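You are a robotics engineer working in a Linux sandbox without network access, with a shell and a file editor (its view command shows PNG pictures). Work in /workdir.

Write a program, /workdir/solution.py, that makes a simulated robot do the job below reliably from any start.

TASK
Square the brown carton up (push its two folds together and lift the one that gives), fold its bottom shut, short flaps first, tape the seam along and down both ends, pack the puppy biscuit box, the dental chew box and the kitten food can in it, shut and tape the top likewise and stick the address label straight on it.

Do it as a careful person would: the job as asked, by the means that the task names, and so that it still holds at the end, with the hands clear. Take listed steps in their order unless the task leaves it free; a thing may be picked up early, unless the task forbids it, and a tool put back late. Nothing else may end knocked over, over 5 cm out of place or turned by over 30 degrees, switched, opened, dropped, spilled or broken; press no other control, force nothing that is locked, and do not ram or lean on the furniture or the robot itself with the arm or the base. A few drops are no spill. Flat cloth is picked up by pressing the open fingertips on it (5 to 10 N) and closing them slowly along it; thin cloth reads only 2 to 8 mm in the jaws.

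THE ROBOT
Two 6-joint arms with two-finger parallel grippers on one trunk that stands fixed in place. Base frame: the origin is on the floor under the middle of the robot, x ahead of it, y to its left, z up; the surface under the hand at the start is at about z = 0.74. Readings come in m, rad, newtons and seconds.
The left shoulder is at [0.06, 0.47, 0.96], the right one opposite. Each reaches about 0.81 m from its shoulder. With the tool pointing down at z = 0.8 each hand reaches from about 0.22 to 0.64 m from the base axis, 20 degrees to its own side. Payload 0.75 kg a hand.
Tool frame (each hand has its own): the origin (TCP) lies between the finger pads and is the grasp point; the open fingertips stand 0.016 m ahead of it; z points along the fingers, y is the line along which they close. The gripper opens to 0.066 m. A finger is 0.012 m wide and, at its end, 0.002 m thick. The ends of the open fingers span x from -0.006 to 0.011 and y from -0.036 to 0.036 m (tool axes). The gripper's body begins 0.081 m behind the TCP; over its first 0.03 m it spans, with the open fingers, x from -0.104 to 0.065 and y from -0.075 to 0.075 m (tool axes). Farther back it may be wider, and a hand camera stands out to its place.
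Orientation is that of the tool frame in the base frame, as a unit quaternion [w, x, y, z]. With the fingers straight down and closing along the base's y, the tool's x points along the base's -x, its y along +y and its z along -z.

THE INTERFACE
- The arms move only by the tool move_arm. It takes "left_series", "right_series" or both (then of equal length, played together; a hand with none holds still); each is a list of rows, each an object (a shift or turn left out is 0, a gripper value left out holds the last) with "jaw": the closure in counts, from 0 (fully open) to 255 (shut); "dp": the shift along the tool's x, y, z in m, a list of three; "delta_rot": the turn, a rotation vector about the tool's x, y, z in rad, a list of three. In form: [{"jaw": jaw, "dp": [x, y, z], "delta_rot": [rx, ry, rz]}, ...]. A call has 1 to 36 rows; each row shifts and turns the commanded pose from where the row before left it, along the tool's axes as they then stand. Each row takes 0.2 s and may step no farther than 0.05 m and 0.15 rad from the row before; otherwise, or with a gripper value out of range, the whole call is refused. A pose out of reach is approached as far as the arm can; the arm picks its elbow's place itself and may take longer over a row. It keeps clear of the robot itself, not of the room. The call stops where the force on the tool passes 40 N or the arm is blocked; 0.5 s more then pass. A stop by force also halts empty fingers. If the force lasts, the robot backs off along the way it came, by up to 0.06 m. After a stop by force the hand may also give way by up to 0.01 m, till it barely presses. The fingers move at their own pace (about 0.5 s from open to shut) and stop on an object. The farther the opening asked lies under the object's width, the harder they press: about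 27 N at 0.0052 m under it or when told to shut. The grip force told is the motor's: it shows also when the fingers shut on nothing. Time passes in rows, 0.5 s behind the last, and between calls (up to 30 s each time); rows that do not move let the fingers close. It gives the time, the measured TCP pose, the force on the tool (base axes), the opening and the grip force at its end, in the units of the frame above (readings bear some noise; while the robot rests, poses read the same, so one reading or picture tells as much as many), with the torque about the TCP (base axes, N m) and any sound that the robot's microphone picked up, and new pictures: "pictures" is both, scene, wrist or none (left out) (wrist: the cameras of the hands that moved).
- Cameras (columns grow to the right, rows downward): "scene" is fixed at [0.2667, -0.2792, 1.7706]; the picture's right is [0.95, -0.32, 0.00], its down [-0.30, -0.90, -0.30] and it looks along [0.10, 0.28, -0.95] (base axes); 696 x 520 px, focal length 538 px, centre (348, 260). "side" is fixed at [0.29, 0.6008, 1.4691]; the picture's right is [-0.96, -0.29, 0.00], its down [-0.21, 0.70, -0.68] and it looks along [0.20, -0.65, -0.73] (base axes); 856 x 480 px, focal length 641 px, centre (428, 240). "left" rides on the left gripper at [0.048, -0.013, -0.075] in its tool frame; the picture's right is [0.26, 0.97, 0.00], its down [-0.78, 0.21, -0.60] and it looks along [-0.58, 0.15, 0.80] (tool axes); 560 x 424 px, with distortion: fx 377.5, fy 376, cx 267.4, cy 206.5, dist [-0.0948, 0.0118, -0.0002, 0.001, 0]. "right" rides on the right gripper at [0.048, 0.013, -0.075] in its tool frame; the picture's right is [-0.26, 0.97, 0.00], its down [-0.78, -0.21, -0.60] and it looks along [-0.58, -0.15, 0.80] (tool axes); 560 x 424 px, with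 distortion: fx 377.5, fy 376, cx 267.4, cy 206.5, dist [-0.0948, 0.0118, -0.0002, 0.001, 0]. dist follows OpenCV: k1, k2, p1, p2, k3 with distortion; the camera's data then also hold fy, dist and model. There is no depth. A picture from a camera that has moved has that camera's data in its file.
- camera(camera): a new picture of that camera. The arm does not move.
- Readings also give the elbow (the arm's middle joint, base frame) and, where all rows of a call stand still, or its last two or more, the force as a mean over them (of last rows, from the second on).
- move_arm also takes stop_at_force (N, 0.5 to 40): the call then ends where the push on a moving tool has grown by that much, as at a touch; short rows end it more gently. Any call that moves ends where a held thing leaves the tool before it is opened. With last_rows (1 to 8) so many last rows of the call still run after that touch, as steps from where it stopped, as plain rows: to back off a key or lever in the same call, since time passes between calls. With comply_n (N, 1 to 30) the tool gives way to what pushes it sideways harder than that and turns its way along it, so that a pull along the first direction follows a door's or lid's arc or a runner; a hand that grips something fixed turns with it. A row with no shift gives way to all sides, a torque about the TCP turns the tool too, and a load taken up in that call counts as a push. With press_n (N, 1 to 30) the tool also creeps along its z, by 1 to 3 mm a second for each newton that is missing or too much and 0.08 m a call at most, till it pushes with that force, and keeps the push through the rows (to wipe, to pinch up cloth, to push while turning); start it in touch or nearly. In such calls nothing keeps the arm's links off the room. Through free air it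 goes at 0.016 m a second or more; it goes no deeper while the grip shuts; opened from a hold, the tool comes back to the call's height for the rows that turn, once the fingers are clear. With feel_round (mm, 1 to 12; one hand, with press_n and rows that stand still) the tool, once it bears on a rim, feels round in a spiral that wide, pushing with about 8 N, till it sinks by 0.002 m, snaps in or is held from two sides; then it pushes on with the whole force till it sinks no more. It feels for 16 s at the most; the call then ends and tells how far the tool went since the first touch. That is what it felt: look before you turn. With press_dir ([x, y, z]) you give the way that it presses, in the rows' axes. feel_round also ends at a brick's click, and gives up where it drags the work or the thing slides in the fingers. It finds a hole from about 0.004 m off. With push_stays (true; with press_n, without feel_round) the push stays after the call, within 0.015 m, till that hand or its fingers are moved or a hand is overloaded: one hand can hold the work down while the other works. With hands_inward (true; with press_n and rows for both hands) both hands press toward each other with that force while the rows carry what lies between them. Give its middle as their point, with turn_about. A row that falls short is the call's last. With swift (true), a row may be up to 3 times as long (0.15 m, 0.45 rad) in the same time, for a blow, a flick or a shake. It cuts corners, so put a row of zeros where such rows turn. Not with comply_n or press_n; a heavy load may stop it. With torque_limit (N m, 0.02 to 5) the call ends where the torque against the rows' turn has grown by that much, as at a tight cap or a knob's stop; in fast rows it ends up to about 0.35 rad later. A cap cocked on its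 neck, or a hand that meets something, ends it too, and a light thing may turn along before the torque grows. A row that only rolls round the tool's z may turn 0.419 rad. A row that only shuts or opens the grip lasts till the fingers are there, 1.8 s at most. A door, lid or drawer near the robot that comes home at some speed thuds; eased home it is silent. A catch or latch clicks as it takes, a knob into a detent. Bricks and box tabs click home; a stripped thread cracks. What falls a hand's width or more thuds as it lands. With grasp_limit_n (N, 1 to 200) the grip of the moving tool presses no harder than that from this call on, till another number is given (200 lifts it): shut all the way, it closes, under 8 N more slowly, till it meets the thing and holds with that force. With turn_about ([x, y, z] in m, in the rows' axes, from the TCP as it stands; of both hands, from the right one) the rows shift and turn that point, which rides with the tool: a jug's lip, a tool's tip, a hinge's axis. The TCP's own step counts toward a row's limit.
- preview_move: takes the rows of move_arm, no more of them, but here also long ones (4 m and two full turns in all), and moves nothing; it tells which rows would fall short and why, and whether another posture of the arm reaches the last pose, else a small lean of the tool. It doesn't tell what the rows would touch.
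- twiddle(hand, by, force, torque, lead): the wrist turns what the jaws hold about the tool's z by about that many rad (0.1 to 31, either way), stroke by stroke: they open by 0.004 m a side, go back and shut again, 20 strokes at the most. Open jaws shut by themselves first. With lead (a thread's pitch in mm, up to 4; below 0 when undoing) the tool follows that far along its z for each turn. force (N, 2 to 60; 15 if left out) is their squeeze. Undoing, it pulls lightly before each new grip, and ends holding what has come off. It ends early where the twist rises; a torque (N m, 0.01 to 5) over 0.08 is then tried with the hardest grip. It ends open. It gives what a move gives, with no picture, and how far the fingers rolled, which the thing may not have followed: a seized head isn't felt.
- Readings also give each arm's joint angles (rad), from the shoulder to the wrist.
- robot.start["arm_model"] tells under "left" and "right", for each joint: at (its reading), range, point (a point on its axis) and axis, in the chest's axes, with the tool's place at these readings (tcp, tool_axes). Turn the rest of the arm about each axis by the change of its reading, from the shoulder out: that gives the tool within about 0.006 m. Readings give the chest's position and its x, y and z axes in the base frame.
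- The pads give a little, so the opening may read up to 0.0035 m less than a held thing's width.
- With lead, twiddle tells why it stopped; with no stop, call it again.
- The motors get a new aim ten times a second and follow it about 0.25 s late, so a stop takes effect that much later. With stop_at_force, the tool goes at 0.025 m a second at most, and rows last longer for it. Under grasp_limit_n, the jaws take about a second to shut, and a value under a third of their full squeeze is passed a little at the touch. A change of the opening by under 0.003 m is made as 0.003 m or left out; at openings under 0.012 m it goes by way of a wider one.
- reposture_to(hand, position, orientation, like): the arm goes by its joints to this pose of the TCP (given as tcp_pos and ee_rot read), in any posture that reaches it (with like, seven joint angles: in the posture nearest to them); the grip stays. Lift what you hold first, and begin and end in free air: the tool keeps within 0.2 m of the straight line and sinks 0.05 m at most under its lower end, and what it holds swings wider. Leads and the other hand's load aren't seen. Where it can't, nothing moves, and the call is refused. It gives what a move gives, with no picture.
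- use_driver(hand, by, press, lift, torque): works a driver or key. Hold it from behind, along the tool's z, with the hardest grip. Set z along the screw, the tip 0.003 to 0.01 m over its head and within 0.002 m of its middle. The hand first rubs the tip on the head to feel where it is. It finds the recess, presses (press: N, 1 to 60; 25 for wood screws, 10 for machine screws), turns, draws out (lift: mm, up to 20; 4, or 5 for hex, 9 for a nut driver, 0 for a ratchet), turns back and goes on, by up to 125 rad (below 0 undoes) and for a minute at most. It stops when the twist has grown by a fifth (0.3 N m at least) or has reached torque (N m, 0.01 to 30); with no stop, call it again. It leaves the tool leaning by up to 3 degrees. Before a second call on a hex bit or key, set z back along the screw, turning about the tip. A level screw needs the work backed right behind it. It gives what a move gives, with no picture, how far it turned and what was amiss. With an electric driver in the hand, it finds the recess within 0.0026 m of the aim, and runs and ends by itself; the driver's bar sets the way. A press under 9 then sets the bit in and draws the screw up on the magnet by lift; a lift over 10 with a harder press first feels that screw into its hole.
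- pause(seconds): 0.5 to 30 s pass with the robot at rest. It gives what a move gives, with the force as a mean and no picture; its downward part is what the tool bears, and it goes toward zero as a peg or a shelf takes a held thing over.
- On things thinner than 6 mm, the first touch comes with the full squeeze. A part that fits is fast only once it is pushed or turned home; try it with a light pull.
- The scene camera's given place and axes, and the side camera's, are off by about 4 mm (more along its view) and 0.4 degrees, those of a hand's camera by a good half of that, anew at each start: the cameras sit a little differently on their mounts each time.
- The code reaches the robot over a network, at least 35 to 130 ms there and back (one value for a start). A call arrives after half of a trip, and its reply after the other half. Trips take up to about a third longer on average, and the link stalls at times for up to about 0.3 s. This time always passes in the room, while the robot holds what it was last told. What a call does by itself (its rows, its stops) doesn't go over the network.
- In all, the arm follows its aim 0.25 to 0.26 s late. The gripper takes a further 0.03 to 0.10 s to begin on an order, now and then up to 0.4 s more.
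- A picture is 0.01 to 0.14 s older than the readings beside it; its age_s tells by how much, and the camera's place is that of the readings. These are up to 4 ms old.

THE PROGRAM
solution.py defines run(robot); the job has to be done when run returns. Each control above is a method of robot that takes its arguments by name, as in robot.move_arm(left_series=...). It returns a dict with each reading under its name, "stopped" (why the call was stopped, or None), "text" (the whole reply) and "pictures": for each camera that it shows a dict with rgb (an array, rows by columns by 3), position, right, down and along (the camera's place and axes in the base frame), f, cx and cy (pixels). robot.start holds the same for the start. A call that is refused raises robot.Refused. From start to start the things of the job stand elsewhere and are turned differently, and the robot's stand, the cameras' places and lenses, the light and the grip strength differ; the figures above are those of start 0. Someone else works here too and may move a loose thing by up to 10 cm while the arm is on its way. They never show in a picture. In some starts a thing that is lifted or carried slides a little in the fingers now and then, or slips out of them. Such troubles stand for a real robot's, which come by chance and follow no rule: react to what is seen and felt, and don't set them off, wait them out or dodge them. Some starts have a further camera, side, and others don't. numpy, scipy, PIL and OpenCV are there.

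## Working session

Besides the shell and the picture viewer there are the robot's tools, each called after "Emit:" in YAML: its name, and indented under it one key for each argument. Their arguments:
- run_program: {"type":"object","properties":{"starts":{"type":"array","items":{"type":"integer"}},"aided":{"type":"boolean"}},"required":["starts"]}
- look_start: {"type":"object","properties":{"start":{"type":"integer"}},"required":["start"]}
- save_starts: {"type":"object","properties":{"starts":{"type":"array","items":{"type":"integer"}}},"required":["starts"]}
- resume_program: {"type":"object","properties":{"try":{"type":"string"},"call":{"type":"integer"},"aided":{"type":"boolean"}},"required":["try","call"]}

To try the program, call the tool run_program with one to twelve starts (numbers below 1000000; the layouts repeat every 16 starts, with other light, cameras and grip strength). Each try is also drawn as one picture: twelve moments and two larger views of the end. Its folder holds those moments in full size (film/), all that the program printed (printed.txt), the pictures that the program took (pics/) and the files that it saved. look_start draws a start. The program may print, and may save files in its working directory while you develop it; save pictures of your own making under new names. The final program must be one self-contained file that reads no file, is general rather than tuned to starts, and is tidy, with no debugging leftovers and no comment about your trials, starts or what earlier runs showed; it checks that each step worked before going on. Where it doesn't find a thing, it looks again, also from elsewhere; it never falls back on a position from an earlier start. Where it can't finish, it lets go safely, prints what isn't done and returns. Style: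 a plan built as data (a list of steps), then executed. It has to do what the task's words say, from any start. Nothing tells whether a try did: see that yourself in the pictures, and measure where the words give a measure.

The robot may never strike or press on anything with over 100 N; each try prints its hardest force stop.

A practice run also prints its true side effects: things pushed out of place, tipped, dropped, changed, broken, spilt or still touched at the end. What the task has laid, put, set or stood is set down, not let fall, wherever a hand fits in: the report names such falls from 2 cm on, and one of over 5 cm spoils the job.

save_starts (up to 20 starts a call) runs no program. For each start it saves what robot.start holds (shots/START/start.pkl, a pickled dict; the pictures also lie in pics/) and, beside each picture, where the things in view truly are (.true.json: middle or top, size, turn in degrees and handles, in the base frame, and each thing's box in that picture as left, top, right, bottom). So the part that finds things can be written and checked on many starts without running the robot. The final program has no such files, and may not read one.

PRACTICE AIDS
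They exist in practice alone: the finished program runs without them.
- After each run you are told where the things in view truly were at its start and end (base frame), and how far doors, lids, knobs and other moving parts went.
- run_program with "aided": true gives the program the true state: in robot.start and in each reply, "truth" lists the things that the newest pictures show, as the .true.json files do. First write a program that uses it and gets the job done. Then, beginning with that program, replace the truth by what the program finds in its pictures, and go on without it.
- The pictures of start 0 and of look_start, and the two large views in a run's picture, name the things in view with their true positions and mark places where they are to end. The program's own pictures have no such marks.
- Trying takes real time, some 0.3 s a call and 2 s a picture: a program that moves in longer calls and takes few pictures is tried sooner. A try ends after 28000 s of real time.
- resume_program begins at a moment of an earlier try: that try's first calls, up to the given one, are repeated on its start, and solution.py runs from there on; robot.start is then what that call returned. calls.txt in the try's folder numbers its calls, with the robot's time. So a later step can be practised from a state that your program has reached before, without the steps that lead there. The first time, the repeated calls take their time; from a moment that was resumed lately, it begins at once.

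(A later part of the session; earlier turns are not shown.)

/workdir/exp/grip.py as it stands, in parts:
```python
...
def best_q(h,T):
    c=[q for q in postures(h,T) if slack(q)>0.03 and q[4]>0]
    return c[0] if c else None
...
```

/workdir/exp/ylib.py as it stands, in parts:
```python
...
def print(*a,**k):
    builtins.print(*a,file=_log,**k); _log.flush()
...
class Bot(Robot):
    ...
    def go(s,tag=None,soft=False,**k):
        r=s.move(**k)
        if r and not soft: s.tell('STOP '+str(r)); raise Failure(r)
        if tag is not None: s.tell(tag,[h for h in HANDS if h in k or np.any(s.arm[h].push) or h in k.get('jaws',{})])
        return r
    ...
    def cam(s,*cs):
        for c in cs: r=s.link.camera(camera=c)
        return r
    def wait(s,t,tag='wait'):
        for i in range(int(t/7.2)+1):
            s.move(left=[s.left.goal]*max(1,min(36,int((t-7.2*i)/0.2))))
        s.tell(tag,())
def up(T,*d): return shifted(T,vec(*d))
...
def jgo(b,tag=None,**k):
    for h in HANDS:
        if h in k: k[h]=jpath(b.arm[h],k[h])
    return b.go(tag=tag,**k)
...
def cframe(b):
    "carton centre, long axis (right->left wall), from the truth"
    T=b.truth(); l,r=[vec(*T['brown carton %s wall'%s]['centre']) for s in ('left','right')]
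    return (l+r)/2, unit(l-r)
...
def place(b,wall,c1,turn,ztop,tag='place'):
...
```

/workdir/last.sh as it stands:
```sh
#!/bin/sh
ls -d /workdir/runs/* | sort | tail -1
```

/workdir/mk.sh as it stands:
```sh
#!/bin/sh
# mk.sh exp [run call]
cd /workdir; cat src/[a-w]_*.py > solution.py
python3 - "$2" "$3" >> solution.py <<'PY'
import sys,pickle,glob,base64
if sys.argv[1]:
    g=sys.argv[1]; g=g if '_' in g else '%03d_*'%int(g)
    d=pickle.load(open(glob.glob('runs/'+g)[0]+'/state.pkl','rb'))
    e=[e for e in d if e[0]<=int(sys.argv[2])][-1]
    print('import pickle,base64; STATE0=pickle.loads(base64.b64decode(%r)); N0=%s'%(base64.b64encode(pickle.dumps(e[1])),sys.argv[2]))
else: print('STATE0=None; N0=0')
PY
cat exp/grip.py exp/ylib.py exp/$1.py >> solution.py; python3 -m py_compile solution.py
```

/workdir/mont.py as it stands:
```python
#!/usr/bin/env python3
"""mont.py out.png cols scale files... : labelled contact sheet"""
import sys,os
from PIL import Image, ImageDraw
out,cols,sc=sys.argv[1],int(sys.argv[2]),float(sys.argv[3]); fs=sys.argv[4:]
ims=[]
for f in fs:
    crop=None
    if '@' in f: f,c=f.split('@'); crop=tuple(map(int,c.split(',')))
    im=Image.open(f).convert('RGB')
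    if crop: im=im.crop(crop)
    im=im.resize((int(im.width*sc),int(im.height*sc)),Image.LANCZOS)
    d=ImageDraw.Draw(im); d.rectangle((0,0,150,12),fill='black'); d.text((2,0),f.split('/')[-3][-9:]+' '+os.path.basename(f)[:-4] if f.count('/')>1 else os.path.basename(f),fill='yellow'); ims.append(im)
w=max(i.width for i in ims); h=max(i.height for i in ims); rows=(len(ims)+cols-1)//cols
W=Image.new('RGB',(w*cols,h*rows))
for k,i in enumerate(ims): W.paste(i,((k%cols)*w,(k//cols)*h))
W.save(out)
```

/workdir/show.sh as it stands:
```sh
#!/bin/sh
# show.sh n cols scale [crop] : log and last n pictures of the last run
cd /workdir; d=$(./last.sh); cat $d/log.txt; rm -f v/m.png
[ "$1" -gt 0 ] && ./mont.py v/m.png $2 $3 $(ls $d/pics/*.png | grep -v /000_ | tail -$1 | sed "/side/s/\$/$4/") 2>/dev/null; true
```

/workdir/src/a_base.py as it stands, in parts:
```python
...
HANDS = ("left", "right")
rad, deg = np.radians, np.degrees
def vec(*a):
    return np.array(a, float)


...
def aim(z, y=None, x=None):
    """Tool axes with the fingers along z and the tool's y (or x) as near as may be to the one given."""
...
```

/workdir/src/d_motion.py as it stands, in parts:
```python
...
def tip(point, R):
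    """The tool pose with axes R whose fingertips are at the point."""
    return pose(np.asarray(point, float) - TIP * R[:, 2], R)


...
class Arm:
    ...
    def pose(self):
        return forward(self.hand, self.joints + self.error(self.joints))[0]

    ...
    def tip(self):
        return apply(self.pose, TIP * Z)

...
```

Emit:
resume_program:
  try: "runs/054_start0"
  call: 66
  aided: true

```text
start 0: the program ran to its end; ended at 212 s after 16 calls; force stops 0; side effects: none; picture: runs/058_start0/film.png
truly, at the start (base frame, m): brown carton middle [0.46, -0.113, 0.742], turned -90.0 degrees; puppy biscuit box middle [0.445, 0.137, 0.759], turned -86.0 degrees; brown carton inside top [0.415, -0.113, 0.828], turned -90.0 degrees; dental chew box middle [0.316, 0.192, 0.756], turned 68.0 degrees; kitten food can middle [0.369, 0.095, 0.759], turned -88.0 degrees; address label middle [0.575, 0.147, 0.815], turned -90.0 degrees; brown carton left bottom flap middle [0.37, -0.077, 0.749], turned to 0.0 degrees (shut 90.0, open 0.0); brown carton front bottom flap middle [0.366, -0.113, 0.742], turned to 0.0 degrees (shut 90.0, open 0.0); brown carton left wall middle [0.46, -0.077, 0.749], turned to 2.0 degrees (shut 90.0, open 0.0); orange ball middle [0.327, 0.301, 0.762], turned -90.0 degrees; brown carton back bottom flap middle [0.366, -0.282, 0.752], turned to 0.0 degrees (shut 90.0, open 0.0); blue ball middle [0.389, 0.301, 0.762], turned -90.0 degrees; brown carton back wall middle [0.46, -0.282, 0.752], turned to 178.0 degrees (shut 90.0, open 0.0); brown carton left top flap middle [0.55, -0.077, 0.749], turned to 0.0 degrees (shut 90.0, open 0.0); brown carton front top flap middle [0.554, -0.113, 0.742], turned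 to 0.0 degrees (shut 90.0, open 0.0); thumb nut middle [0.47, 0.27, 0.747], turned -90.0 degrees
truly, at the end (base frame, m): brown carton middle [0.323, -0.124, 0.876], turned -90.0 degrees; puppy biscuit box middle [0.434, 0.099, 0.759], turned -87.0 degrees; brown carton inside top [0.41, -0.125, 0.921], turned -90.0 degrees; dental chew box middle [0.316, 0.192, 0.756], turned 68.0 degrees; kitten food can middle [0.369, 0.095, 0.759], turned -88.0 degrees; address label middle [0.575, 0.147, 0.815], turned -90.0 degrees; brown carton right bottom flap middle [0.409, -0.253, 0.966], turned to 0.0 degrees (shut 90.0, open 0.0); brown carton left bottom flap middle [0.41, -0.01, 0.966], turned to -0.0 degrees (shut 90.0, open 0.0); brown carton right wall middle [0.409, -0.253, 0.876], turned to 85.4 degrees (shut 90.0, open 0.0); brown carton left wall middle [0.41, -0.01, 0.876], turned to 85.4 degrees (shut 90.0, open 0.0); brown carton front bottom flap middle [0.323, -0.124, 0.97], turned to -0.6 degrees (shut 90.0, open 0.0); brown carton back bottom flap middle [0.496, -0.139, 0.97], turned to 0.0 degrees (shut 90.0, open 0.0); brown carton right top flap middle [0.409, -0.253, 0.787], turned to 0.0 degrees (shut 90.0, open 0.0); brown carton left top flap middle [0.41, -0.01, 0.787], turned to -0.0 degrees (shut 90.0, open 0.0); brown carton back wall middle [0.496, -0.139, 0.876], turned to 94.6 degrees (shut 90.0, open 0.0); label feeder middle [0.601, 0.147, 0.777], turned -90.0 degrees
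truly, parts that move: brown carton left bottom flap turns from 90 (shut) to 0 (open) degrees: 0 at the start, 0 to 0 on the way, -0 at the end; brown carton front bottom flap turns from 90 (shut) to 0 (open) degrees: 0 at the start, -0.6 to 1.1 on the way, -0.6 at the end; brown carton left wall turns from 90 (shut) to 0 (open) degrees: 2 at the start, 2 to 85.4 on the way, 85.4 at the end; brown carton back bottom flap turns from 90 (shut) to 0 (open) degrees: 0 at the start, 0 to 0 on the way, 0 at the end; brown carton back wall turns from 90 (shut) to 0 (open) degrees: 178 at the start, 94.6 to 178 on the way, 94.6 at the end; brown carton left top flap turns from 90 (shut) to 0 (open) degrees: 0 at the start, 0 to 0 on the way, -0 at the end; brown carton front top flap turns from 90 (shut) to 0 (open) degrees: 0 at the start, 0 to 0.9 on the way, 0.9 at the end; brown carton right wall turns from 90 (shut) to 0 (open) degrees: 85.4 at the start, 85.4 to 85.4 on the way, 85.4 at the end
```

```bash
cd /workdir; ./show.sh 0; grep -h "bw=" runs/03[0256]*/log.txt | cut -c1-130 | tail -60
```

```text
[66] up t=161.3 C[0.416, -0.163, 0.876] yaw-86.0 tilt90 bw=94.6 lw=85.4 rw=85.4 
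      l tip[0.439 0.094 1.049] e[-2.  1.  2.] r[-0.1 -0.1 -0.1] F[ 0.3  0.1 -1.4] w0.0
      r tip[ 0.43  -0.367  0.877] e[-0. -2. -0.] r[ 0.  -0.1  0.1] F[-3.   0.8  1.8] w0.0499
[67] up t=163.8 C[0.416, -0.163, 0.876] yaw-86.0 tilt90 lw=85.4 rw=85.4 
      r tip[ 0.428 -0.388  1.078] e[-2. -3.  1.] r[ 0.2 -0.1 -0. ] F[ 0.8 -0.4 -2.1] w0.0499
[69] turn t=173.2 C[0.416, -0.163, 0.876] yaw-86.0 tilt90 lw=85.4 rw=85.4 
      r tip[ 0.379 -0.382  1.066] e[-1. -2.  2.] r[-0.  -0.4  0.1] F[-0.2  0.4 -1.8] w0.0499
[70] over t=175.8 C[0.416, -0.163, 0.876] yaw-86.0 tilt90 bw=94.6 lw=85.4 rw=85.4 
      r tip[ 0.41  -0.182  1.064] e[-0. -2. -0.] r[-0.4  0.2  0.1] F[-3.7 -3.2 -2.2] w0.0499
[74] pinched t=180.9 C[0.416, -0.163, 0.876] yaw-86.0 tilt90 bw=94.6 lw=85.4 rw=85.4 
      r tip[ 0.417 -0.171  0.974] e[ 1. -2. -0.] r[-0.3 -0.1  0.4] F[1.1 0.  5.1] w0.0024
[75] place t=184.7 C[0.324, -0.125, 0.879] yaw-90.0 tilt91 bw=94.6 lw=85.4 rw=85.4 
      r tip[ 0.324 -0.133  0.976] e[ 1. -3.  2.] r[-0.1 -0.3  0.2] F[4.3 4.3 0.3] w0.0024
[77] off t=187.6 C[0.323, -0.124, 0.876] yaw-90.0 tilt90 bw=94.6 lw=85.4 rw=85.4 
      r tip[ 0.322 -0.132  1.035] e[-1. -2.  1.] r[ 0.1 -0.4 -0.2] F[ 0.9 -0.1 -2.3] w0.0403
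[78] away t=189.8 C[0.323, -0.124, 0.876] yaw-90.0 tilt90 bw=94.6 lw=85.4 rw=85.4 
      r tip[ 0.323 -0.332  1.037] e[-0. -2.  3.] r[ 0.2 -0.6 -0.3] F[1.6 1.4 0.5] w0.0
[81] wait t=211.6 C[0.323, -0.124, 0.876] yaw-90.0 tilt90 bw=94.6 lw=85.4 rw=85.4 
[5] low t=15.0 C[0.46, -0.113, 0.742] yaw-90.0 tilt0 bw=178.0 lw=2.0 
[6] in t=16.4 C[0.458, -0.117, 0.743] yaw-89.0 tilt0 bw=178.0 lw=2.0 
[7] F8 t=17.4 C[0.461, -0.118, 0.743] yaw-90.0 tilt0 bw=178.0 lw=2.0 
[8] up t=18.9 C[0.461, -0.118, 0.743] yaw-90.0 tilt1 bw=176.1 lw=3.9 
[9] wait t=21.5 C[0.461, -0.118, 0.743] yaw-90.0 tilt1 bw=176.0 lw=4.0 
[10] arc 10 t=22.9 C[0.461, -0.119, 0.745] yaw-90.0 tilt1 bw=172.1 lw=7.9 
[11] arc 20 t=25.0 C[0.462, -0.119, 0.743] yaw-90.0 tilt0 bw=158.8 lw=21.2 
[12] arc 30 t=27.0 C[0.462, -0.119, 0.743] yaw-90.0 tilt0 bw=148.0 lw=32.0 
[5] in t=10.5 C[0.457, -0.119, 0.742] yaw-88.0 tilt0 bw=178.0 lw=2.0 
[6] F t=11.8 C[0.461, -0.119, 0.743] yaw-91.0 tilt0 bw=178.0 lw=2.0 
[7] lift t=16.0 C[0.461, -0.12, 0.743] yaw-90.0 tilt0 bw=147.6 lw=32.4 
[8] 60 t=19.0 C[0.464, -0.195, 0.743] yaw-91.0 tilt1 bw=120.4 lw=59.6 
[9] cage 0.01 t=20.4 C[0.463, -0.197, 0.744] yaw-91.0 tilt1 bw=121.2 lw=58.8 
[10] cage 0.02 t=22.1 C[0.462, -0.198, 0.743] yaw-91.0 tilt1 bw=120.4 lw=59.6 
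[11] cage 0.03 t=23.9 C[0.462, -0.198, 0.743] yaw-91.0 tilt1 bw=121.2 lw=58.8 
[12] cage 0.04 t=25.6 C[0.462, -0.198, 0.744] yaw-91.0 tilt1 bw=122.0 lw=58.0 
[6] F t=11.8 C[0.46, -0.111, 0.742] yaw-90.0 tilt0 bw=178.0 lw=2.0 
[7] lift t=16.0 C[0.461, -0.11, 0.766] yaw-90.0 tilt12 bw=178.0 lw=2.0 
[8] 70 t=19.1 C[0.474, -0.188, 0.756] yaw-96.0 tilt5 bw=110.6 lw=69.4 
[9] 96 t=21.9 C[0.475, -0.189, 0.755] yaw-95.0 tilt6 bw=82.5 lw=97.5 
[10] leftaway t=23.3 C[0.467, -0.183, 0.742] yaw-92.0 tilt0 bw=89.5 lw=90.5 
[13] over 110 t=28.1 C[0.467, -0.183, 0.742] yaw-92.0 tilt0 bw=73.5 
[14] wait t=30.8 C[0.467, -0.183, 0.742] yaw-92.0 tilt0 bw=73.5 
[15] back 95 t=32.9 C[0.467, -0.179, 0.742] yaw-93.0 tilt0 bw=92.3 
[16] over 130 t=36.5 C[0.464, -0.202, 0.742] yaw-91.0 tilt0 bw=47.0 lw=133.0 
[17] wait t=39.2 C[0.464, -0.203, 0.742] yaw-91.0 tilt0 bw=47.0 lw=133.0 
[18] back 115 t=41.3 C[0.464, -0.202, 0.742] yaw-91.0 tilt0 bw=63.6 lw=116.4 
[19] back 95 t=43.7 C[0.464, -0.202, 0.742] yaw-91.0 tilt0 bw=83.7 
[20] over 150 t=48.9 C[0.478, -0.174, 0.742] yaw-91.0 tilt0 bw=45.0 lw=135.0 
[21] wait t=51.6 C[0.478, -0.174, 0.742] yaw-91.0 tilt0 bw=45.0 lw=135.0 
[22] back 135 t=53.6 C[0.471, -0.195, 0.742] yaw-90.0 tilt0 bw=45.0 lw=135.0 
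[23] back 115 t=55.8 C[0.471, -0.197, 0.742] yaw-90.0 tilt0 bw=65.1 lw=114.9 
[24] back 95 t=58.1 C[0.471, -0.197, 0.742] yaw-90.0 tilt0 bw=85.5 
[26] back 85 t=60.2 C[0.471, -0.197, 0.742] yaw-90.0 tilt0 bw=87.4 
[27] back 75 t=62.1 C[0.471, -0.197, 0.742] yaw-90.0 tilt0 bw=87.4 
[28] back 65 t=63.9 C[0.471, -0.197, 0.742] yaw-90.0 tilt0 bw=87.4 
[29] back 55 t=65.8 C[0.471, -0.197, 0.742] yaw-90.0 tilt0 bw=87.4 
```

```bash
cd /workdir; cat > exp/e44.py <<'E'
def main(b):
    c,n=cframe(b); print(c,n)
    def at(h,a,r=0.066,out=0.0):
        s=1 if h=='left' else -1; P=c+s*n*0.122; P[2]=0.923
        t=rad(np.interp(a,[0,90,130],[50,36,28])); R=aim(-Z*math.cos(t)-s*n*math.sin(t),x=-s*n)
        a=rad(a); d=Z*math.cos(a)-s*n*math.sin(a); m=Z*math.sin(a)+s*n*math.cos(a)
        return tip(P+r*d+m*(0.004+out),R)
    def push(a,F): return {h:-F*(Z*math.sin(rad(a))+s*n*math.cos(rad(a))) for h,s in zip(HANDS,(1,-1))}
    for h in HANDS: print([best_q(h,at(h,a)) for a in (0,90,130)],b.arm[h].q)
    jgo(b,'',right=at('right',0,out=0.05),left=at('left',0,out=0.05))
    for a in (0,8,16,30,45,60,75,90,100,110,120,130):
        b.go(f'a{a}',right=at('right',a),left=at('left',a),speed=0.006,push=push(a,np.interp(a,[0,8,30],[0,2.5,6])))
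        if a==90: b.cam('side')
    b.cam('side')
    for a in (110,90,70):
        b.go(f'back{a}',right=at('right',a),left=at('left',a),speed=0.006,push=push(a,2.5*(a==110)))
    b.go(right=up(b.right.goal,0,-0.08,0.12),left=up(b.left.goal,0,0.08,0.12))
    b.wait(10)
    b.cam('side')
E
./mk.sh e44 58 81
```

```text
(no output)
```

Emit:
resume_program:
  try: "runs/058_start0"
  call: 82
  aided: true

```text
start 0: the program ran to its end; ended at 258 s after 23 calls; force stops 0; side effects: none; picture: runs/059_start0/film.png
truly, at the start (base frame, m): brown carton middle [0.46, -0.113, 0.742], turned -90.0 degrees; puppy biscuit box middle [0.445, 0.137, 0.759], turned -86.0 degrees; brown carton inside top [0.415, -0.113, 0.828], turned -90.0 degrees; dental chew box middle [0.316, 0.192, 0.756], turned 68.0 degrees; kitten food can middle [0.369, 0.095, 0.759], turned -88.0 degrees; address label middle [0.575, 0.147, 0.815], turned -90.0 degrees; brown carton left bottom flap middle [0.37, -0.077, 0.749], turned to 0.0 degrees (shut 90.0, open 0.0); brown carton front bottom flap middle [0.366, -0.113, 0.742], turned to 0.0 degrees (shut 90.0, open 0.0); brown carton left wall middle [0.46, -0.077, 0.749], turned to 2.0 degrees (shut 90.0, open 0.0); orange ball middle [0.327, 0.301, 0.762], turned -90.0 degrees; brown carton back bottom flap middle [0.366, -0.282, 0.752], turned to 0.0 degrees (shut 90.0, open 0.0); blue ball middle [0.389, 0.301, 0.762], turned -90.0 degrees; brown carton back wall middle [0.46, -0.282, 0.752], turned to 178.0 degrees (shut 90.0, open 0.0); brown carton left top flap middle [0.55, -0.077, 0.749], turned to 0.0 degrees (shut 90.0, open 0.0); brown carton front top flap middle [0.554, -0.113, 0.742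], turned to 0.0 degrees (shut 90.0, open 0.0); thumb nut middle [0.47, 0.27, 0.747], turned -90.0 degrees
truly, at the end (base frame, m): brown carton middle [0.321, -0.129, 0.876], turned -90.0 degrees; puppy biscuit box middle [0.434, 0.099, 0.759], turned -87.0 degrees; brown carton inside top [0.408, -0.13, 0.921], turned -90.0 degrees; dental chew box middle [0.316, 0.192, 0.756], turned 68.0 degrees; kitten food can middle [0.369, 0.095, 0.759], turned -88.0 degrees; address label middle [0.575, 0.147, 0.815], turned -90.0 degrees; brown carton right bottom flap middle [0.408, -0.214, 0.937], turned to 71.3 degrees (shut 90.0, open 0.0); brown carton left bottom flap middle [0.407, -0.052, 0.937], turned to 71.7 degrees (shut 90.0, open 0.0); brown carton back bottom flap middle [0.495, -0.137, 0.97], turned to -1.5 degrees (shut 90.0, open 0.0); brown carton right wall middle [0.407, -0.255, 0.876], turned to 87.7 degrees (shut 90.0, open 0.0); brown carton front bottom flap middle [0.32, -0.129, 0.97], turned to -1.5 degrees (shut 90.0, open 0.0); brown carton left wall middle [0.409, -0.011, 0.876], turned to 87.7 degrees (shut 90.0, open 0.0); brown carton back wall middle [0.494, -0.137, 0.876], turned to 92.3 degrees (shut 90.0, open 0.0); brown carton right top flap middle [0.406, -0.255, 0.787], turned to 0.0 degrees (shut 90.0, open 0.0); brown carton left top flap middle [0.409, -0.011, 0.787], turned to -0.0 degrees (shut 90.0, open 0.0); brown carton back top flap middle [0.494, -0.137, 0.783], turned to 0.0 degrees (shut 90.0, open 0.0)
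truly, parts that move: brown carton left bottom flap turns from 90 (shut) to 0 (open) degrees: 0 at the start, 0 to 131.5 on the way, 71.7 at the end; brown carton front bottom flap turns from 90 (shut) to 0 (open) degrees: 0 at the start, -2.4 to 1.1 on the way, -1.5 at the end; brown carton left wall turns from 90 (shut) to 0 (open) degrees: 2 at the start, 2 to 87.8 on the way, 87.7 at the end; brown carton back bottom flap turns from 90 (shut) to 0 (open) degrees: 0 at the start, -2.1 to 0 on the way, -1.5 at the end; brown carton back wall turns from 90 (shut) to 0 (open) degrees: 178 at the start, 92.2 to 178 on the way, 92.3 at the end; brown carton left top flap turns from 90 (shut) to 0 (open) degrees: 0 at the start, 0 to 0 on the way, -0 at the end; brown carton front top flap turns from 90 (shut) to 0 (open) degrees: 0 at the start, 0 to 1.9 on the way, 1.6 at the end; brown carton right wall turns from 90 (shut) to 0 (open) degrees: 85.4 at the start, 85.3 to 87.8 on the way, 87.7 at the end
```

```bash
cd /workdir; ./show.sh 3 3 0.8 @150,0,720,400
```

```text
[ 0.409 -0.132  0.876] [0.004 1.    0.   ]
[array([-0.724,  0.428,  1.413, -0.872,  0.852, -1.845]), array([-0.874,  0.749,  0.946, -0.47 ,  0.993, -2.272]), array([-0.889,  0.815,  0.916, -0.35 ,  1.048, -2.335])] [-0.401  0.338  1.71  -1.575  1.167  2.016]
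[array([0.135, 0.067, 1.943, 0.955, 1.193, 1.304]), array([0.42 , 0.195, 1.865, 0.729, 0.935, 1.592]), array([0.45 , 0.256, 1.88 , 0.586, 0.867, 1.669])] [ 0.489 -0.203  1.827  0.     1.517  2.06 ]
[83]  t=225.5 C[0.323, -0.124, 0.876] yaw-90.0 tilt90 bw=94.6 lw=85.4 rw=85.4 
      l tip[0.409 0.045 0.994] e[-1.  0.  5.] r[-0.4 -0.5 -0. ] F[ 0.4 -0.2 -2.1] w0.0
      r tip[ 0.408 -0.31   0.988] e[-1. -3. -1.] r[-0.1  0.   0. ] F[-0.4 -0.5  1.4] w0.0
[84] a0 t=228.0 C[0.323, -0.126, 0.876] yaw-90.0 tilt90 bw=94.7 lw=85.3 rw=85.3 
      l tip[ 0.41  -0.005  0.989] e[0. 1. 0.] r[ 0.1 -0.1 -0.1] F[-2.1  3.3 -0.2] w0.0
      r tip[ 0.408 -0.26   0.989] e[-0. -3. -0.] r[0.  0.3 0. ] F[-1.9 -1.4 -0.7] w0.0
[85] a8 t=229.2 C[0.323, -0.126, 0.876] yaw-90.0 tilt90 bw=94.7 lbf=8.5 lw=85.3 rbf=8.2 rw=85.3 
      l tip[ 0.41  -0.015  0.989] e[ 0. -0.  0.] r[-0.2  0.   0.3] F[-2.3  5.2 -0.2] w0.0
      r tip[ 0.408 -0.25   0.988] e[-1. -2. -1.] r[-0.   0.1  0.1] F[-2.4 -2.4 -1.2] w0.0
[86] a16 t=230.2 C[0.323, -0.126, 0.876] yaw-90.0 tilt90 bw=94.7 lbf=14.3 lw=85.4 rbf=15.1 rw=85.3 
      l tip[ 0.411 -0.022  0.987] e[ 1.  2. -1.] r[0.  0.2 0.3] F[-2.3  6.6  0.5] w0.0
      r tip[ 0.409 -0.242  0.987] e[-0. -3. -0.] r[-0.   0.1 -0.3] F[-2.9 -4.4  0.6] w0.0
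[87] a30 t=231.4 C[0.322, -0.126, 0.876] yaw-90.0 tilt90 bw=94.6 lbf=30.0 lw=85.4 rbf=29.4 rw=85.4 
      l tip[ 0.408 -0.039  0.979] e[-2. -0. -3.] r[ 0.   0.3 -0.1] F[-2.2  7.1  1.5] w0.0
      r tip[ 0.407 -0.226  0.98 ] e[-2. -2. -2.] r[-0.2  0.2  0.3] F[-2.5 -5.   1.7] w0.0
[88] a45 t=232.6 C[0.321, -0.126, 0.876] yaw-90.0 tilt90 bw=94.4 ftf=1.9 lbf=45.0 lw=85.6 rbf=42.9 rw=85.6 
      l tip[ 0.407 -0.054  0.969] e[-3. -1. -4.] r[0.1 0.3 0. ] F[-2.1  5.7  2.9] w0.0
      r tip[ 0.408 -0.212  0.972] e[-1. -3. -1.] r[-0.1  0.  -0.3] F[-2.  -3.6  2.6] w0.0
[89] a60 t=233.9 C[0.321, -0.127, 0.876] yaw-90.0 tilt90 bbf=-2.1 bw=93.7 fbf=-2.4 ftf=1.8 lbf=61.3 lw=86.3 rbf=59.4 rw=86.3 
      l tip[ 0.407 -0.065  0.955] e[-3. -0. -5.] r[ 0.3  0.5 -0.2] F[-4.4  6.6  5. ] w0.0
      r tip[ 0.408 -0.201  0.958] e[-1. -3. -2.] r[-0.1  0.1  0.1] F[-1.8 -4.1  4.2] w0.0
[90] a75 t=235.1 C[0.322, -0.129, 0.876] yaw-91.0 tilt90 bbf=-1.7 bw=92.6 fbf=-1.7 lbf=77.4 lw=87.4 rbf=77.3 rw=87.4 
      l tip[ 0.409 -0.071  0.939] e[-1.  1. -5.] r[0.5 0.2 0.1] F[-2.7  4.4  4.2] w0.0
      r tip[ 0.408 -0.194  0.941] e[-1. -3. -3.] r[-0.2  0.2 -0.2] F[-2.9 -2.7  6. ] w0.0
[91] a90 t=236.3 C[0.321, -0.129, 0.876] yaw-91.0 tilt90 bw=92.3 lbf=99.4 lw=87.7 rbf=94.9 rw=87.7 
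      l tip[ 0.409 -0.072  0.917] e[ -0.   3. -10.] r[1.  0.7 0.2] F[-2.6  3.9  3. ] w0.0
      r tip[ 0.408 -0.192  0.923] e[-1. -4. -4.] r[-0.3  0.7 -0.1] F[-1.2 -1.5  4.2] w0.0
[93] a100 t=237.5 C[0.322, -0.129, 0.876] yaw-91.0 tilt90 bw=92.3 lbf=110.8 lw=87.7 rbf=106.3 rw=87.7 
      l tip[ 0.406 -0.071  0.904] e[ -3.   4. -11.] r[ 1.2  0.8 -0.2] F[-1.4  3.1  2.2] w0.0
      r tip[ 0.407 -0.191  0.91 ] e[-2. -3. -5.] r[-0.5  0.9  0.1] F[-0.5  0.   3.7] w0.0
[94] a110 t=238.5 C[0.322, -0.129, 0.876] yaw-91.0 tilt90 bw=92.3 lbf=121.4 lw=87.7 rbf=117.3 rw=87.7 
      l tip[ 0.407 -0.069  0.893] e[ -2.   3. -11.] r[ 1.3  1.  -0.4] F[-3.5  3.6  1.9] w0.0
      r tip[ 0.407 -0.195  0.9  ] e[-2. -5. -4.] r[-0.4  0.5 -0.3] F[0.4 1.  3.6] w0.0
[95] a120 t=239.5 C[0.322, -0.129, 0.876] yaw-91.0 tilt90 bw=92.3 lbf=129.6 lw=87.7 rbf=128.4 rw=87.7 
      l tip[ 0.41  -0.064  0.883] e[  0.   4. -10.] r[ 1.   0.6 -0.1] F[-2.6  0.5  2. ] w0.0
      r tip[ 0.408 -0.201  0.89 ] e[-1. -6. -4.] r[-0.5  0.7 -0.4] F[0.1 1.4 4.2] w0.0
[96] a130 t=240.6 C[0.321, -0.129, 0.876] yaw-91.0 tilt90 bw=92.3 lbf=131.5 lw=87.7 rbf=132.1 rw=87.7 
      l tip[ 0.41  -0.063  0.882] e[ 0. -1. -2.] r[-0.1 -0.1 -0.2] F[ 3.  -6.1  9.7] w0.0
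      r tip[ 0.408 -0.201  0.884] e[-1. -1.  0.] r[ 0.1  0.3 -0.6] F[ 1.3  4.2 11.2] w0.0
[98] back110 t=242.1 C[0.32, -0.129, 0.876] yaw-90.0 tilt90 bw=92.2 ftf=1.9 lbf=109.7 lw=87.8 rbf=111.3 rw=87.8 
      l tip[ 0.407 -0.073  0.905] e[-3.  0.  1.] r[ 0.1  0.1 -0.2] F[ 0.6 -1.3 -0.2] w0.0
      r tip[ 0.409 -0.192  0.906] e[-0. -2.  2.] r[-0.3 -0.3  0.3] F[ 1.3  0.6 -0.1] w0.0
[99] back90 t=243.6 C[0.321, -0.129, 0.876] yaw-90.0 tilt90 bw=92.2 lbf=85.7 lw=87.8 rbf=88.3 rw=87.8 
      l tip[ 0.409 -0.076  0.932] e[-1. -1.  5.] r[-0.3  0.1 -0. ] F[ 3.3 -5.4  0.5] w0.0
      r tip[ 0.409 -0.19   0.93 ] e[-1. -3.  3.] r[-0.2 -0.3  0.2] F[ 0.5  0.7 -1.1] w0.0
[100] back70 t=245.0 C[0.321, -0.129, 0.876] yaw-90.0 tilt90 bw=92.3 ftf=1.6 lbf=71.7 lw=87.7 rbf=71.3 rw=87.7 
      l tip[ 0.409 -0.071  0.952] e[-1. -1.  2.] r[-0.2  0.1  0. ] F[ 3.7 -5.2  0. ] w0.0
      r tip[ 0.408 -0.195  0.953] e[-1. -2.  3.] r[-0.  -0.3  0.1] F[ 1.   0.3 -0.9] w0.0
[103] wait t=258.1 C[0.321, -0.129, 0.876] yaw-90.0 tilt90 bw=92.3 lbf=71.7 lw=87.7 rbf=71.3 rw=87.7 
```

View /workdir/v/m.png

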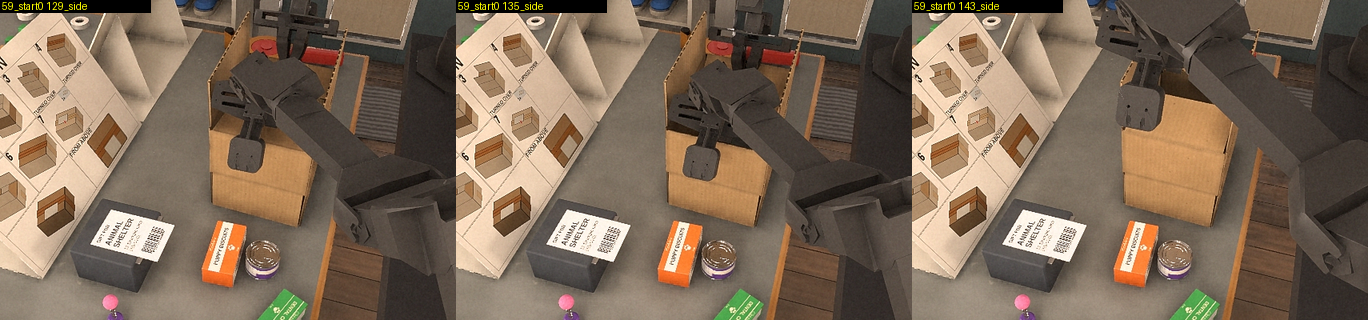

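```bash
cd /workdir; cat > exp/e45.py <<'E'
def main(b):
    c,n=cframe(b); print(c,n)
    def at(h,a,r=0.066,out=0.0):
        s=1 if h=='left' else -1; P=c+s*n*0.122; P[2]=0.923
        t=rad(np.interp(a,[0,90,130],[50,36,28])); R=aim(-Z*math.cos(t)-s*n*math.sin(t),x=-s*n)
        a=rad(a); d=Z*math.cos(a)-s*n*math.sin(a); m=Z*math.sin(a)+s*n*math.cos(a)
        return tip(P+r*d+m*(0.004+out),R)
    def push(a,F): return {h:-F*(Z*math.sin(rad(a))+s*n*math.cos(rad(a))) for h,s in zip(HANDS,(1,-1))}
    def to(a,F,tag=None,**k): b.go(tag,right=[at('right',x) for x in a],left=[at('left',x) for x in a],speed=0.008,push=push(a[-1],F))
    jgo(b,right=at('right',60),left=at('left',60))
    to((80,100,115,128),4); b.wait(30); to((110,90,70,60),0); b.wait(1,'after hold')
    for i in range(3):
        to((80,100,115,128),4); to((110,90,70,60),0); b.wait(1,'after repeat')
    b.go(right=up(b.right.goal,0,-0.08,0.15),left=up(b.left.goal,0,0.08,0.15))
    b.go(left=up(b.left.goal,-0.05,0.12,0.0))
    jgo(b,'turn',right=pose((0.33,-0.2,1.08),aim(-Z,y=X)))
    place(b,-X,vec(0.41,-0.11,0.876),rad(90),1.012)
    b.go('away',right=up(b.right.goal,0,-0.1,0.02),jaws={'right':0})
    b.cam('side')
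E
./mk.sh e45 59 103
```

```text
(no output)
```

Emit:
resume_program:
  try: "runs/059_start0"
  call: 104
  aided: true

```text
start 0: the program ran to its end; ended at 346 s after 30 calls; force stops 0; side effects: none; picture: runs/060_start0/film.png
truly, at the start (base frame, m): brown carton middle [0.46, -0.113, 0.742], turned -90.0 degrees; puppy biscuit box middle [0.445, 0.137, 0.759], turned -86.0 degrees; brown carton inside top [0.415, -0.113, 0.828], turned -90.0 degrees; dental chew box middle [0.316, 0.192, 0.756], turned 68.0 degrees; kitten food can middle [0.369, 0.095, 0.759], turned -88.0 degrees; address label middle [0.575, 0.147, 0.815], turned -90.0 degrees; brown carton left bottom flap middle [0.37, -0.077, 0.749], turned to 0.0 degrees (shut 90.0, open 0.0); brown carton front bottom flap middle [0.366, -0.113, 0.742], turned to 0.0 degrees (shut 90.0, open 0.0); brown carton left wall middle [0.46, -0.077, 0.749], turned to 2.0 degrees (shut 90.0, open 0.0); orange ball middle [0.327, 0.301, 0.762], turned -90.0 degrees; brown carton back bottom flap middle [0.366, -0.282, 0.752], turned to 0.0 degrees (shut 90.0, open 0.0); blue ball middle [0.389, 0.301, 0.762], turned -90.0 degrees; brown carton back wall middle [0.46, -0.282, 0.752], turned to 178.0 degrees (shut 90.0, open 0.0); brown carton left top flap middle [0.55, -0.077, 0.749], turned to 0.0 degrees (shut 90.0, open 0.0); brown carton front top flap middle [0.554, -0.113, 0.742], turned to 0.0 degrees (shut 90.0, open 0.0); thumb nut middle [0.47, 0.27, 0.747], turned -90.0 degrees
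truly, at the end (base frame, m): brown carton middle [0.403, -0.203, 0.876], turned -1.0 degrees; puppy biscuit box middle [0.434, 0.099, 0.759], turned -87.0 degrees; brown carton inside top [0.405, -0.116, 0.921], turned -1.0 degrees; dental chew box middle [0.316, 0.192, 0.756], turned 68.0 degrees; kitten food can middle [0.369, 0.095, 0.759], turned -88.0 degrees; address label middle [0.575, 0.147, 0.815], turned -90.0 degrees; brown carton front bottom flap middle [0.403, -0.203, 0.97], turned to 0.1 degrees (shut 90.0, open 0.0); brown carton back bottom flap middle [0.413, -0.028, 0.97], turned to -1.4 degrees (shut 90.0, open 0.0); brown carton right bottom flap middle [0.488, -0.116, 0.931], turned to 79.5 degrees (shut 90.0, open 0.0); brown carton left bottom flap middle [0.329, -0.116, 0.931], turned to 79.7 degrees (shut 90.0, open 0.0); brown carton right wall middle [0.53, -0.118, 0.876], turned to 87.7 degrees (shut 90.0, open 0.0); brown carton left wall middle [0.287, -0.114, 0.876], turned to 87.7 degrees (shut 90.0, open 0.0); brown carton back wall middle [0.413, -0.03, 0.876], turned to 92.3 degrees (shut 90.0, open 0.0); brown carton front top flap middle [0.403, -0.202, 0.783], turned to 0.8 degrees (shut 90.0, open 0.0); brown carton right top flap middle [0.53, -0.119, 0.787], turned to 0.0 degrees (shut 90.0, open 0.0); brown carton left top flap middle [0.287, -0.114, 0.787], turned to -0.0 degrees (shut 90.0, open 0.0)
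truly, parts that move: brown carton left bottom flap turns from 90 (shut) to 0 (open) degrees: 0 at the start, 0 to 131.5 on the way, 79.7 at the end; brown carton front bottom flap turns from 90 (shut) to 0 (open) degrees: 0 at the start, -2.4 to 0.1 on the way, 0.1 at the end; brown carton left wall turns from 90 (shut) to 0 (open) degrees: 2 at the start, 2 to 87.8 on the way, 87.7 at the end; brown carton back bottom flap turns from 90 (shut) to 0 (open) degrees: 0 at the start, -2.1 to 0 on the way, -1.4 at the end; brown carton back wall turns from 90 (shut) to 0 (open) degrees: 178 at the start, 92.2 to 178 on the way, 92.3 at the end; brown carton left top flap turns from 90 (shut) to 0 (open) degrees: 0 at the start, 0 to 0 on the way, -0 at the end; brown carton front top flap turns from 90 (shut) to 0 (open) degrees: 0 at the start, 0 to 1.9 on the way, 0.8 at the end; brown carton right bottom flap turns from 90 (shut) to 0 (open) degrees: 0 at the start, 0 to 132.1 on the way, 79.5 at the end
```

```bash
cd /workdir; ./show.sh 1 1 0.8
```

```text
[ 0.408 -0.133  0.876] [0.008 1.    0.   ]
[110] wait t=297.1 C[0.321, -0.129, 0.876] yaw-90.0 tilt90 bw=92.3 lbf=131.4 lw=87.7 rbf=131.5 rw=87.7 
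[112] after hold t=301.6 C[0.321, -0.129, 0.876] yaw-90.0 tilt90 bw=92.3 lbf=79.7 lw=87.7 rbf=79.5 rw=87.7 
[115] after repeat t=308.9 C[0.322, -0.129, 0.876] yaw-90.0 tilt90 bw=92.3 lbf=79.7 lw=87.7 rbf=79.5 rw=87.7 
[118] after repeat t=316.3 C[0.322, -0.129, 0.876] yaw-90.0 tilt90 bw=92.3 lbf=79.7 lw=87.7 rbf=79.5 rw=87.7 
[121] after repeat t=323.6 C[0.322, -0.129, 0.876] yaw-90.0 tilt90 bw=92.3 lbf=79.7 lw=87.7 rbf=79.6 rw=87.7 
[124] turn t=330.5 C[0.322, -0.129, 0.876] yaw-90.0 tilt90 bw=92.3 lbf=79.7 lw=87.7 rbf=79.6 rw=87.7 
      r tip[ 0.33  -0.201  1.066] e[-0. -2.  2.] r[ 0.6 -0.  -0. ] F[-2.4 -3.1 -1.8] w0.0
[128] pinched t=336.1 C[0.324, -0.129, 0.876] yaw-90.0 tilt90 bw=92.3 lbf=79.7 lw=87.7 rbf=79.5 rw=87.7 
      r tip[ 0.323 -0.134  0.976] e[ 0. -2.  2.] r[ 0.1 -0.4  0. ] F[-0.2 -0.5  4.8] w0.0024
[129] place t=341.5 C[0.403, -0.203, 0.876] yaw-1.0 tilt90 bw=92.3 lbf=79.7 lw=87.7 rbf=79.5 rw=87.7 
      r tip[ 0.411 -0.201  0.976] e[ 1. -4.  2.] r[-0.  -0.2 -0.3] F[-3.5 -3.4 -0.2] w0.0024
[131] off t=344.4 C[0.403, -0.203, 0.876] yaw-1.0 tilt90 bw=92.3 lbf=79.7 lw=87.7 rbf=79.5 rw=87.7 
      r tip[ 0.41  -0.202  1.037] e[-0. -5.  3.] r[ 0.1 -0.3 -0.2] F[-2.1 -1.1 -1. ] w0.0403
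[132] away t=346.0 C[0.403, -0.203, 0.876] yaw-1.0 tilt90 bw=92.3 lbf=79.7 lw=87.7 rbf=79.5 rw=87.7 
      r tip[ 0.411 -0.301  1.058] e[ 1. -4.  4.] r[ 0.1 -0.5 -0.1] F[3.4 2.7 0.8] w0.0
```

View /workdir/v/m.png

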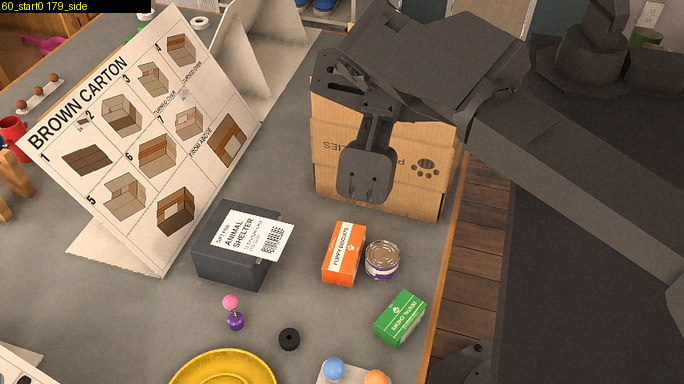

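```bash
cd /workdir; cat > exp/e46.py <<'E'
def main(b):
    c,t=cframe(b); n=np.cross(Z,-t); print(c,n)
    def at(h,a,r=0.066,out=0.0):
        s=1 if h=='left' else -1; P=c+s*n*0.087; P[2]=0.927
        t=rad(np.interp(a,[0,90,130],[60,45,28])); R=aim(-Z*math.cos(t)-s*n*math.sin(t),x=-s*n)
        a=rad(a); d=Z*math.cos(a)-s*n*math.sin(a); m=Z*math.sin(a)+s*n*math.cos(a)
        return tip(P+r*d+m*(0.004+out),R)
    def push(a,F): return {h:-F*(Z*math.sin(rad(a))+s*n*math.cos(rad(a))) for h,s in zip(HANDS,(1,-1))}
    jgo(b,'',right=at('right',0,out=0.05),left=at('left',0,out=0.05))
    for a in (0,8,16,24,32,45,60,75,85,90):
        b.go(f'a{a}',right=at('right',a),left=at('left',a),speed=0.006,push=push(a,np.interp(a,[0,8,30],[0,3,7])))
    b.cam('side')
    b.go('hard',push=push(90,12)); b.wait(30)
    for a in (80,70,55,40):
        b.go(f'back{a}',right=at('right',a),left=at('left',a),speed=0.006,push=push(a,2.5*(a==80)))
    b.go(right=up(b.right.goal,0,-0.1,0.08),left=up(b.left.goal,0,0.2,0.08))
    b.wait(3)
    b.cam('side')
E
./mk.sh e46 60 133
```

```text
(no output)
```

Emit:
resume_program:
  try: "runs/060_start0"
  call: 134
  aided: true

```text
start 0: the program ran to its end; ended at 361 s after 8 calls; force stops 0; side effects: wj carton back bottom is still touched; wj carton front bottom is still touched; picture: runs/061_start0/film.png
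truly, at the start (base frame, m): brown carton middle [0.46, -0.113, 0.742], turned -90.0 degrees; puppy biscuit box middle [0.445, 0.137, 0.759], turned -86.0 degrees; brown carton inside top [0.415, -0.113, 0.828], turned -90.0 degrees; dental chew box middle [0.316, 0.192, 0.756], turned 68.0 degrees; kitten food can middle [0.369, 0.095, 0.759], turned -88.0 degrees; address label middle [0.575, 0.147, 0.815], turned -90.0 degrees; brown carton left bottom flap middle [0.37, -0.077, 0.749], turned to 0.0 degrees (shut 90.0, open 0.0); brown carton front bottom flap middle [0.366, -0.113, 0.742], turned to 0.0 degrees (shut 90.0, open 0.0); brown carton left wall middle [0.46, -0.077, 0.749], turned to 2.0 degrees (shut 90.0, open 0.0); orange ball middle [0.327, 0.301, 0.762], turned -90.0 degrees; brown carton back bottom flap middle [0.366, -0.282, 0.752], turned to 0.0 degrees (shut 90.0, open 0.0); blue ball middle [0.389, 0.301, 0.762], turned -90.0 degrees; brown carton back wall middle [0.46, -0.282, 0.752], turned to 178.0 degrees (shut 90.0, open 0.0); brown carton left top flap middle [0.55, -0.077, 0.749], turned to 0.0 degrees (shut 90.0, open 0.0); brown carton front top flap middle [0.554, -0.113, 0.742], turned to 0.0 degrees (shut 90.0, open 0.0); thumb nut middle [0.47, 0.27, 0.747], turned -90.0 degrees
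truly, at the end (base frame, m): brown carton middle [0.403, -0.206, 0.876], turned -2.0 degrees; puppy biscuit box middle [0.434, 0.099, 0.759], turned -87.0 degrees; brown carton inside top [0.406, -0.119, 0.921], turned -2.0 degrees; dental chew box middle [0.316, 0.192, 0.756], turned 68.0 degrees; kitten food can middle [0.369, 0.095, 0.759], turned -88.0 degrees; address label middle [0.575, 0.147, 0.815], turned -90.0 degrees; brown carton front bottom flap middle [0.403, -0.201, 0.97], turned to 7.5 degrees (shut 90.0, open 0.0); brown carton back bottom flap middle [0.409, -0.038, 0.97], turned to 7.5 degrees (shut 90.0, open 0.0); brown carton back wall middle [0.409, -0.033, 0.876], turned to 90.1 degrees (shut 90.0, open 0.0); brown carton right bottom flap middle [0.485, -0.122, 0.931], turned to 79.6 degrees (shut 90.0, open 0.0); brown carton right wall middle [0.528, -0.124, 0.876], turned to 89.9 degrees (shut 90.0, open 0.0); brown carton left bottom flap middle [0.327, -0.116, 0.931], turned to 79.7 degrees (shut 90.0, open 0.0); brown carton front top flap middle [0.403, -0.205, 0.783], turned to 1.4 degrees (shut 90.0, open 0.0); brown carton back top flap middle [0.409, -0.032, 0.783], turned to -0.9 degrees (shut 90.0, open 0.0); brown carton left wall middle [0.284, -0.115, 0.876], turned to 89.9 degrees (shut 90.0, open 0.0); brown carton right top flap middle [0.528, -0.124, 0.787], turned to 0.0 degrees (shut 90.0, open 0.0)
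truly, parts that move: brown carton left bottom flap turns from 90 (shut) to 0 (open) degrees: 0 at the start, 0 to 131.4 on the way, 79.7 at the end; brown carton front bottom flap turns from 90 (shut) to 0 (open) degrees: 0 at the start, -1.5 to 15.3 on the way, 7.5 at the end; brown carton left wall turns from 90 (shut) to 0 (open) degrees: 2 at the start, 2 to 89.9 on the way, 89.9 at the end; brown carton back bottom flap turns from 90 (shut) to 0 (open) degrees: 0 at the start, -1.5 to 15.3 on the way, 7.5 at the end; brown carton back wall turns from 90 (shut) to 0 (open) degrees: 178 at the start, 90.1 to 178 on the way, 90.1 at the end; brown carton left top flap turns from 90 (shut) to 0 (open) degrees: 0 at the start, 0 to 0 on the way, -0 at the end; brown carton front top flap turns from 90 (shut) to 0 (open) degrees: 0 at the start, 0 to 3.6 on the way, 1.4 at the end; brown carton right bottom flap turns from 90 (shut) to 0 (open) degrees: 71.3 at the start, 71.3 to 131.6 on the way, 79.6 at the end
```

```bash
cd /workdir; ./show.sh 2 2 1 @150,0,720,400; tail -3 runs/060_start0/calls.txt
```

```text
[ 0.408 -0.116  0.876] [ 0.016  1.    -0.   ]
[134]  t=351.6 C[0.403, -0.203, 0.876] yaw-1.0 tilt90 bw=92.3 lbf=79.7 lw=87.7 rbf=79.5 rw=87.7 
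      l tip[0.409 0.024 0.99 ] e[-1. -1. -3.] r[ 0.3  0.4 -0.2] F[0.3 0.5 1.8] w0.0
      r tip[ 0.406 -0.259  0.997] e[-0. -2.  4.] r[-0.1 -0.5  0.3] F[ 2.6 -0.1 -1.2] w0.0
[135] a0 t=354.1 C[0.403, -0.204, 0.876] yaw-1.0 tilt90 bw=92.3 lbf=79.6 lw=87.7 rbf=79.5 rw=87.7 
      l tip[ 0.411 -0.024  0.992] e[ 1.  1. -1.] r[ 0.2  0.2 -0.1] F[-1.6  3.8 -0.7] w0.0
      r tip[ 0.407 -0.21   0.994] e[-0. -3.  1.] r[0.  0.2 0.2] F[-3.2 -0.9 -0.1] w0.0
[136] a8 t=355.3 C[0.403, -0.203, 0.876] yaw-1.0 tilt90 bbf=7.7 bw=91.1 fbf=6.0 lbf=79.6 lw=88.9 rbf=79.6 rw=88.9 
      l tip[ 0.41  -0.033  0.993] e[0. 1. 0.] r[-0.   0.1  0.3] F[-2.7  6.6  0.3] w0.0
      r tip[ 0.408 -0.2    0.994] e[ 1. -2.  1.] r[ 0.3  0.3 -0.2] F[-2.7 -3.2  0. ] w0.0
[137] a16 t=356.3 C[0.403, -0.204, 0.876] yaw-1.0 tilt90 bbf=13.4 bw=90.1 fbf=11.5 lbf=79.6 lw=89.9 rbf=79.8 rw=89.9 
      l tip[ 0.412 -0.041  0.991] e[ 2.  3. -1.] r[-0.1  0.2  0.5] F[-2.8  8.5  1.5] w0.0
      r tip[ 0.409 -0.193  0.994] e[ 2. -5.  2.] r[ 0.2  0.  -0.4] F[-3.2 -5.4  0.8] w0.0
[138] a24 t=357.4 C[0.403, -0.205, 0.876] yaw-1.0 tilt90 bbf=14.2 bw=90.1 fbf=14.2 ftf=2.2 lbf=79.7 lw=89.9 rbf=79.9 rw=89.9 
      l tip[ 0.42  -0.043  0.987] e[11.  9. -1.] r[0.1 0.  1.2] F[-2.9 15.2  2.8] w0.0
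      r tip[ 0.415 -0.193  0.988] e[  8. -13.  -1.] r[ 0.  -0.2 -1.5] F[ -3.2 -12.2   2.2] w0.0
[139] a32 t=358.4 C[0.403, -0.207, 0.876] yaw-1.0 tilt90 bbf=14.7 bw=90.1 fbf=14.6 ftf=3.4 lbf=80.0 lw=89.9 rbf=80.1 rw=89.9 
      l tip[ 0.43  -0.044  0.981] e[20. 17. -4.] r[0.5 0.1 2. ] F[-1.8 20.1  3.8] w0.0
      r tip[ 0.422 -0.196  0.983] e[ 14. -24.  -2.] r[-0.5 -0.1 -2.9] F[ -3.  -17.5   4.7] w0.0
[140] a45 t=359.6 C[0.403, -0.208, 0.876] yaw-1.0 tilt90 bbf=15.3 bw=90.1 fbf=15.3 ftf=3.6 lbf=80.3 lw=89.9 rbf=80.4 rw=89.9 
      l tip[ 0.447 -0.041  0.97 ] e[37. 32. -6.] r[ 1.1 -0.1  3.9] F[-3.2 25.9  5.8] w0.0
      r tip[ 0.434 -0.199  0.972] e[ 25. -40.  -5.] r[-1.1 -0.3 -5.1] F[ -2.5 -22.4   5.6] w0.0
   TXT 141 stopped in row 3 (right hand): the arm was blocked (hand on something outside); the commanded pose is now the measured one
[141] STOP stopped in row 3 (right hand): the arm was blocked (hand on something outside); the commanded pose is now the measured one t=361.0 C[0.403, -0.206, 0.876] yaw-2.0 tilt90 bbf=7.5 bw=90.1 fbf=7.5 lbf=79.7 lw=89.9 rbf=79.6 rw=89.9 
      l tip[ 0.469 -0.031  0.955] e[0. 0. 0.] r[0. 0. 0.] F[3.  1.4 1.3] w0.0
      r tip[ 0.446 -0.208  0.96 ] e[0. 0. 0.] r[0. 0. 0.] F[ 1.4 -3.9  0.5] w0.0
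FAIL stopped in row 3 (right hand): the arm was blocked (hand on something outside); the commanded pose is now the measured one
132 344.4 s move_arm
133 346.0 s move_arm
134 346.1 s camera
```

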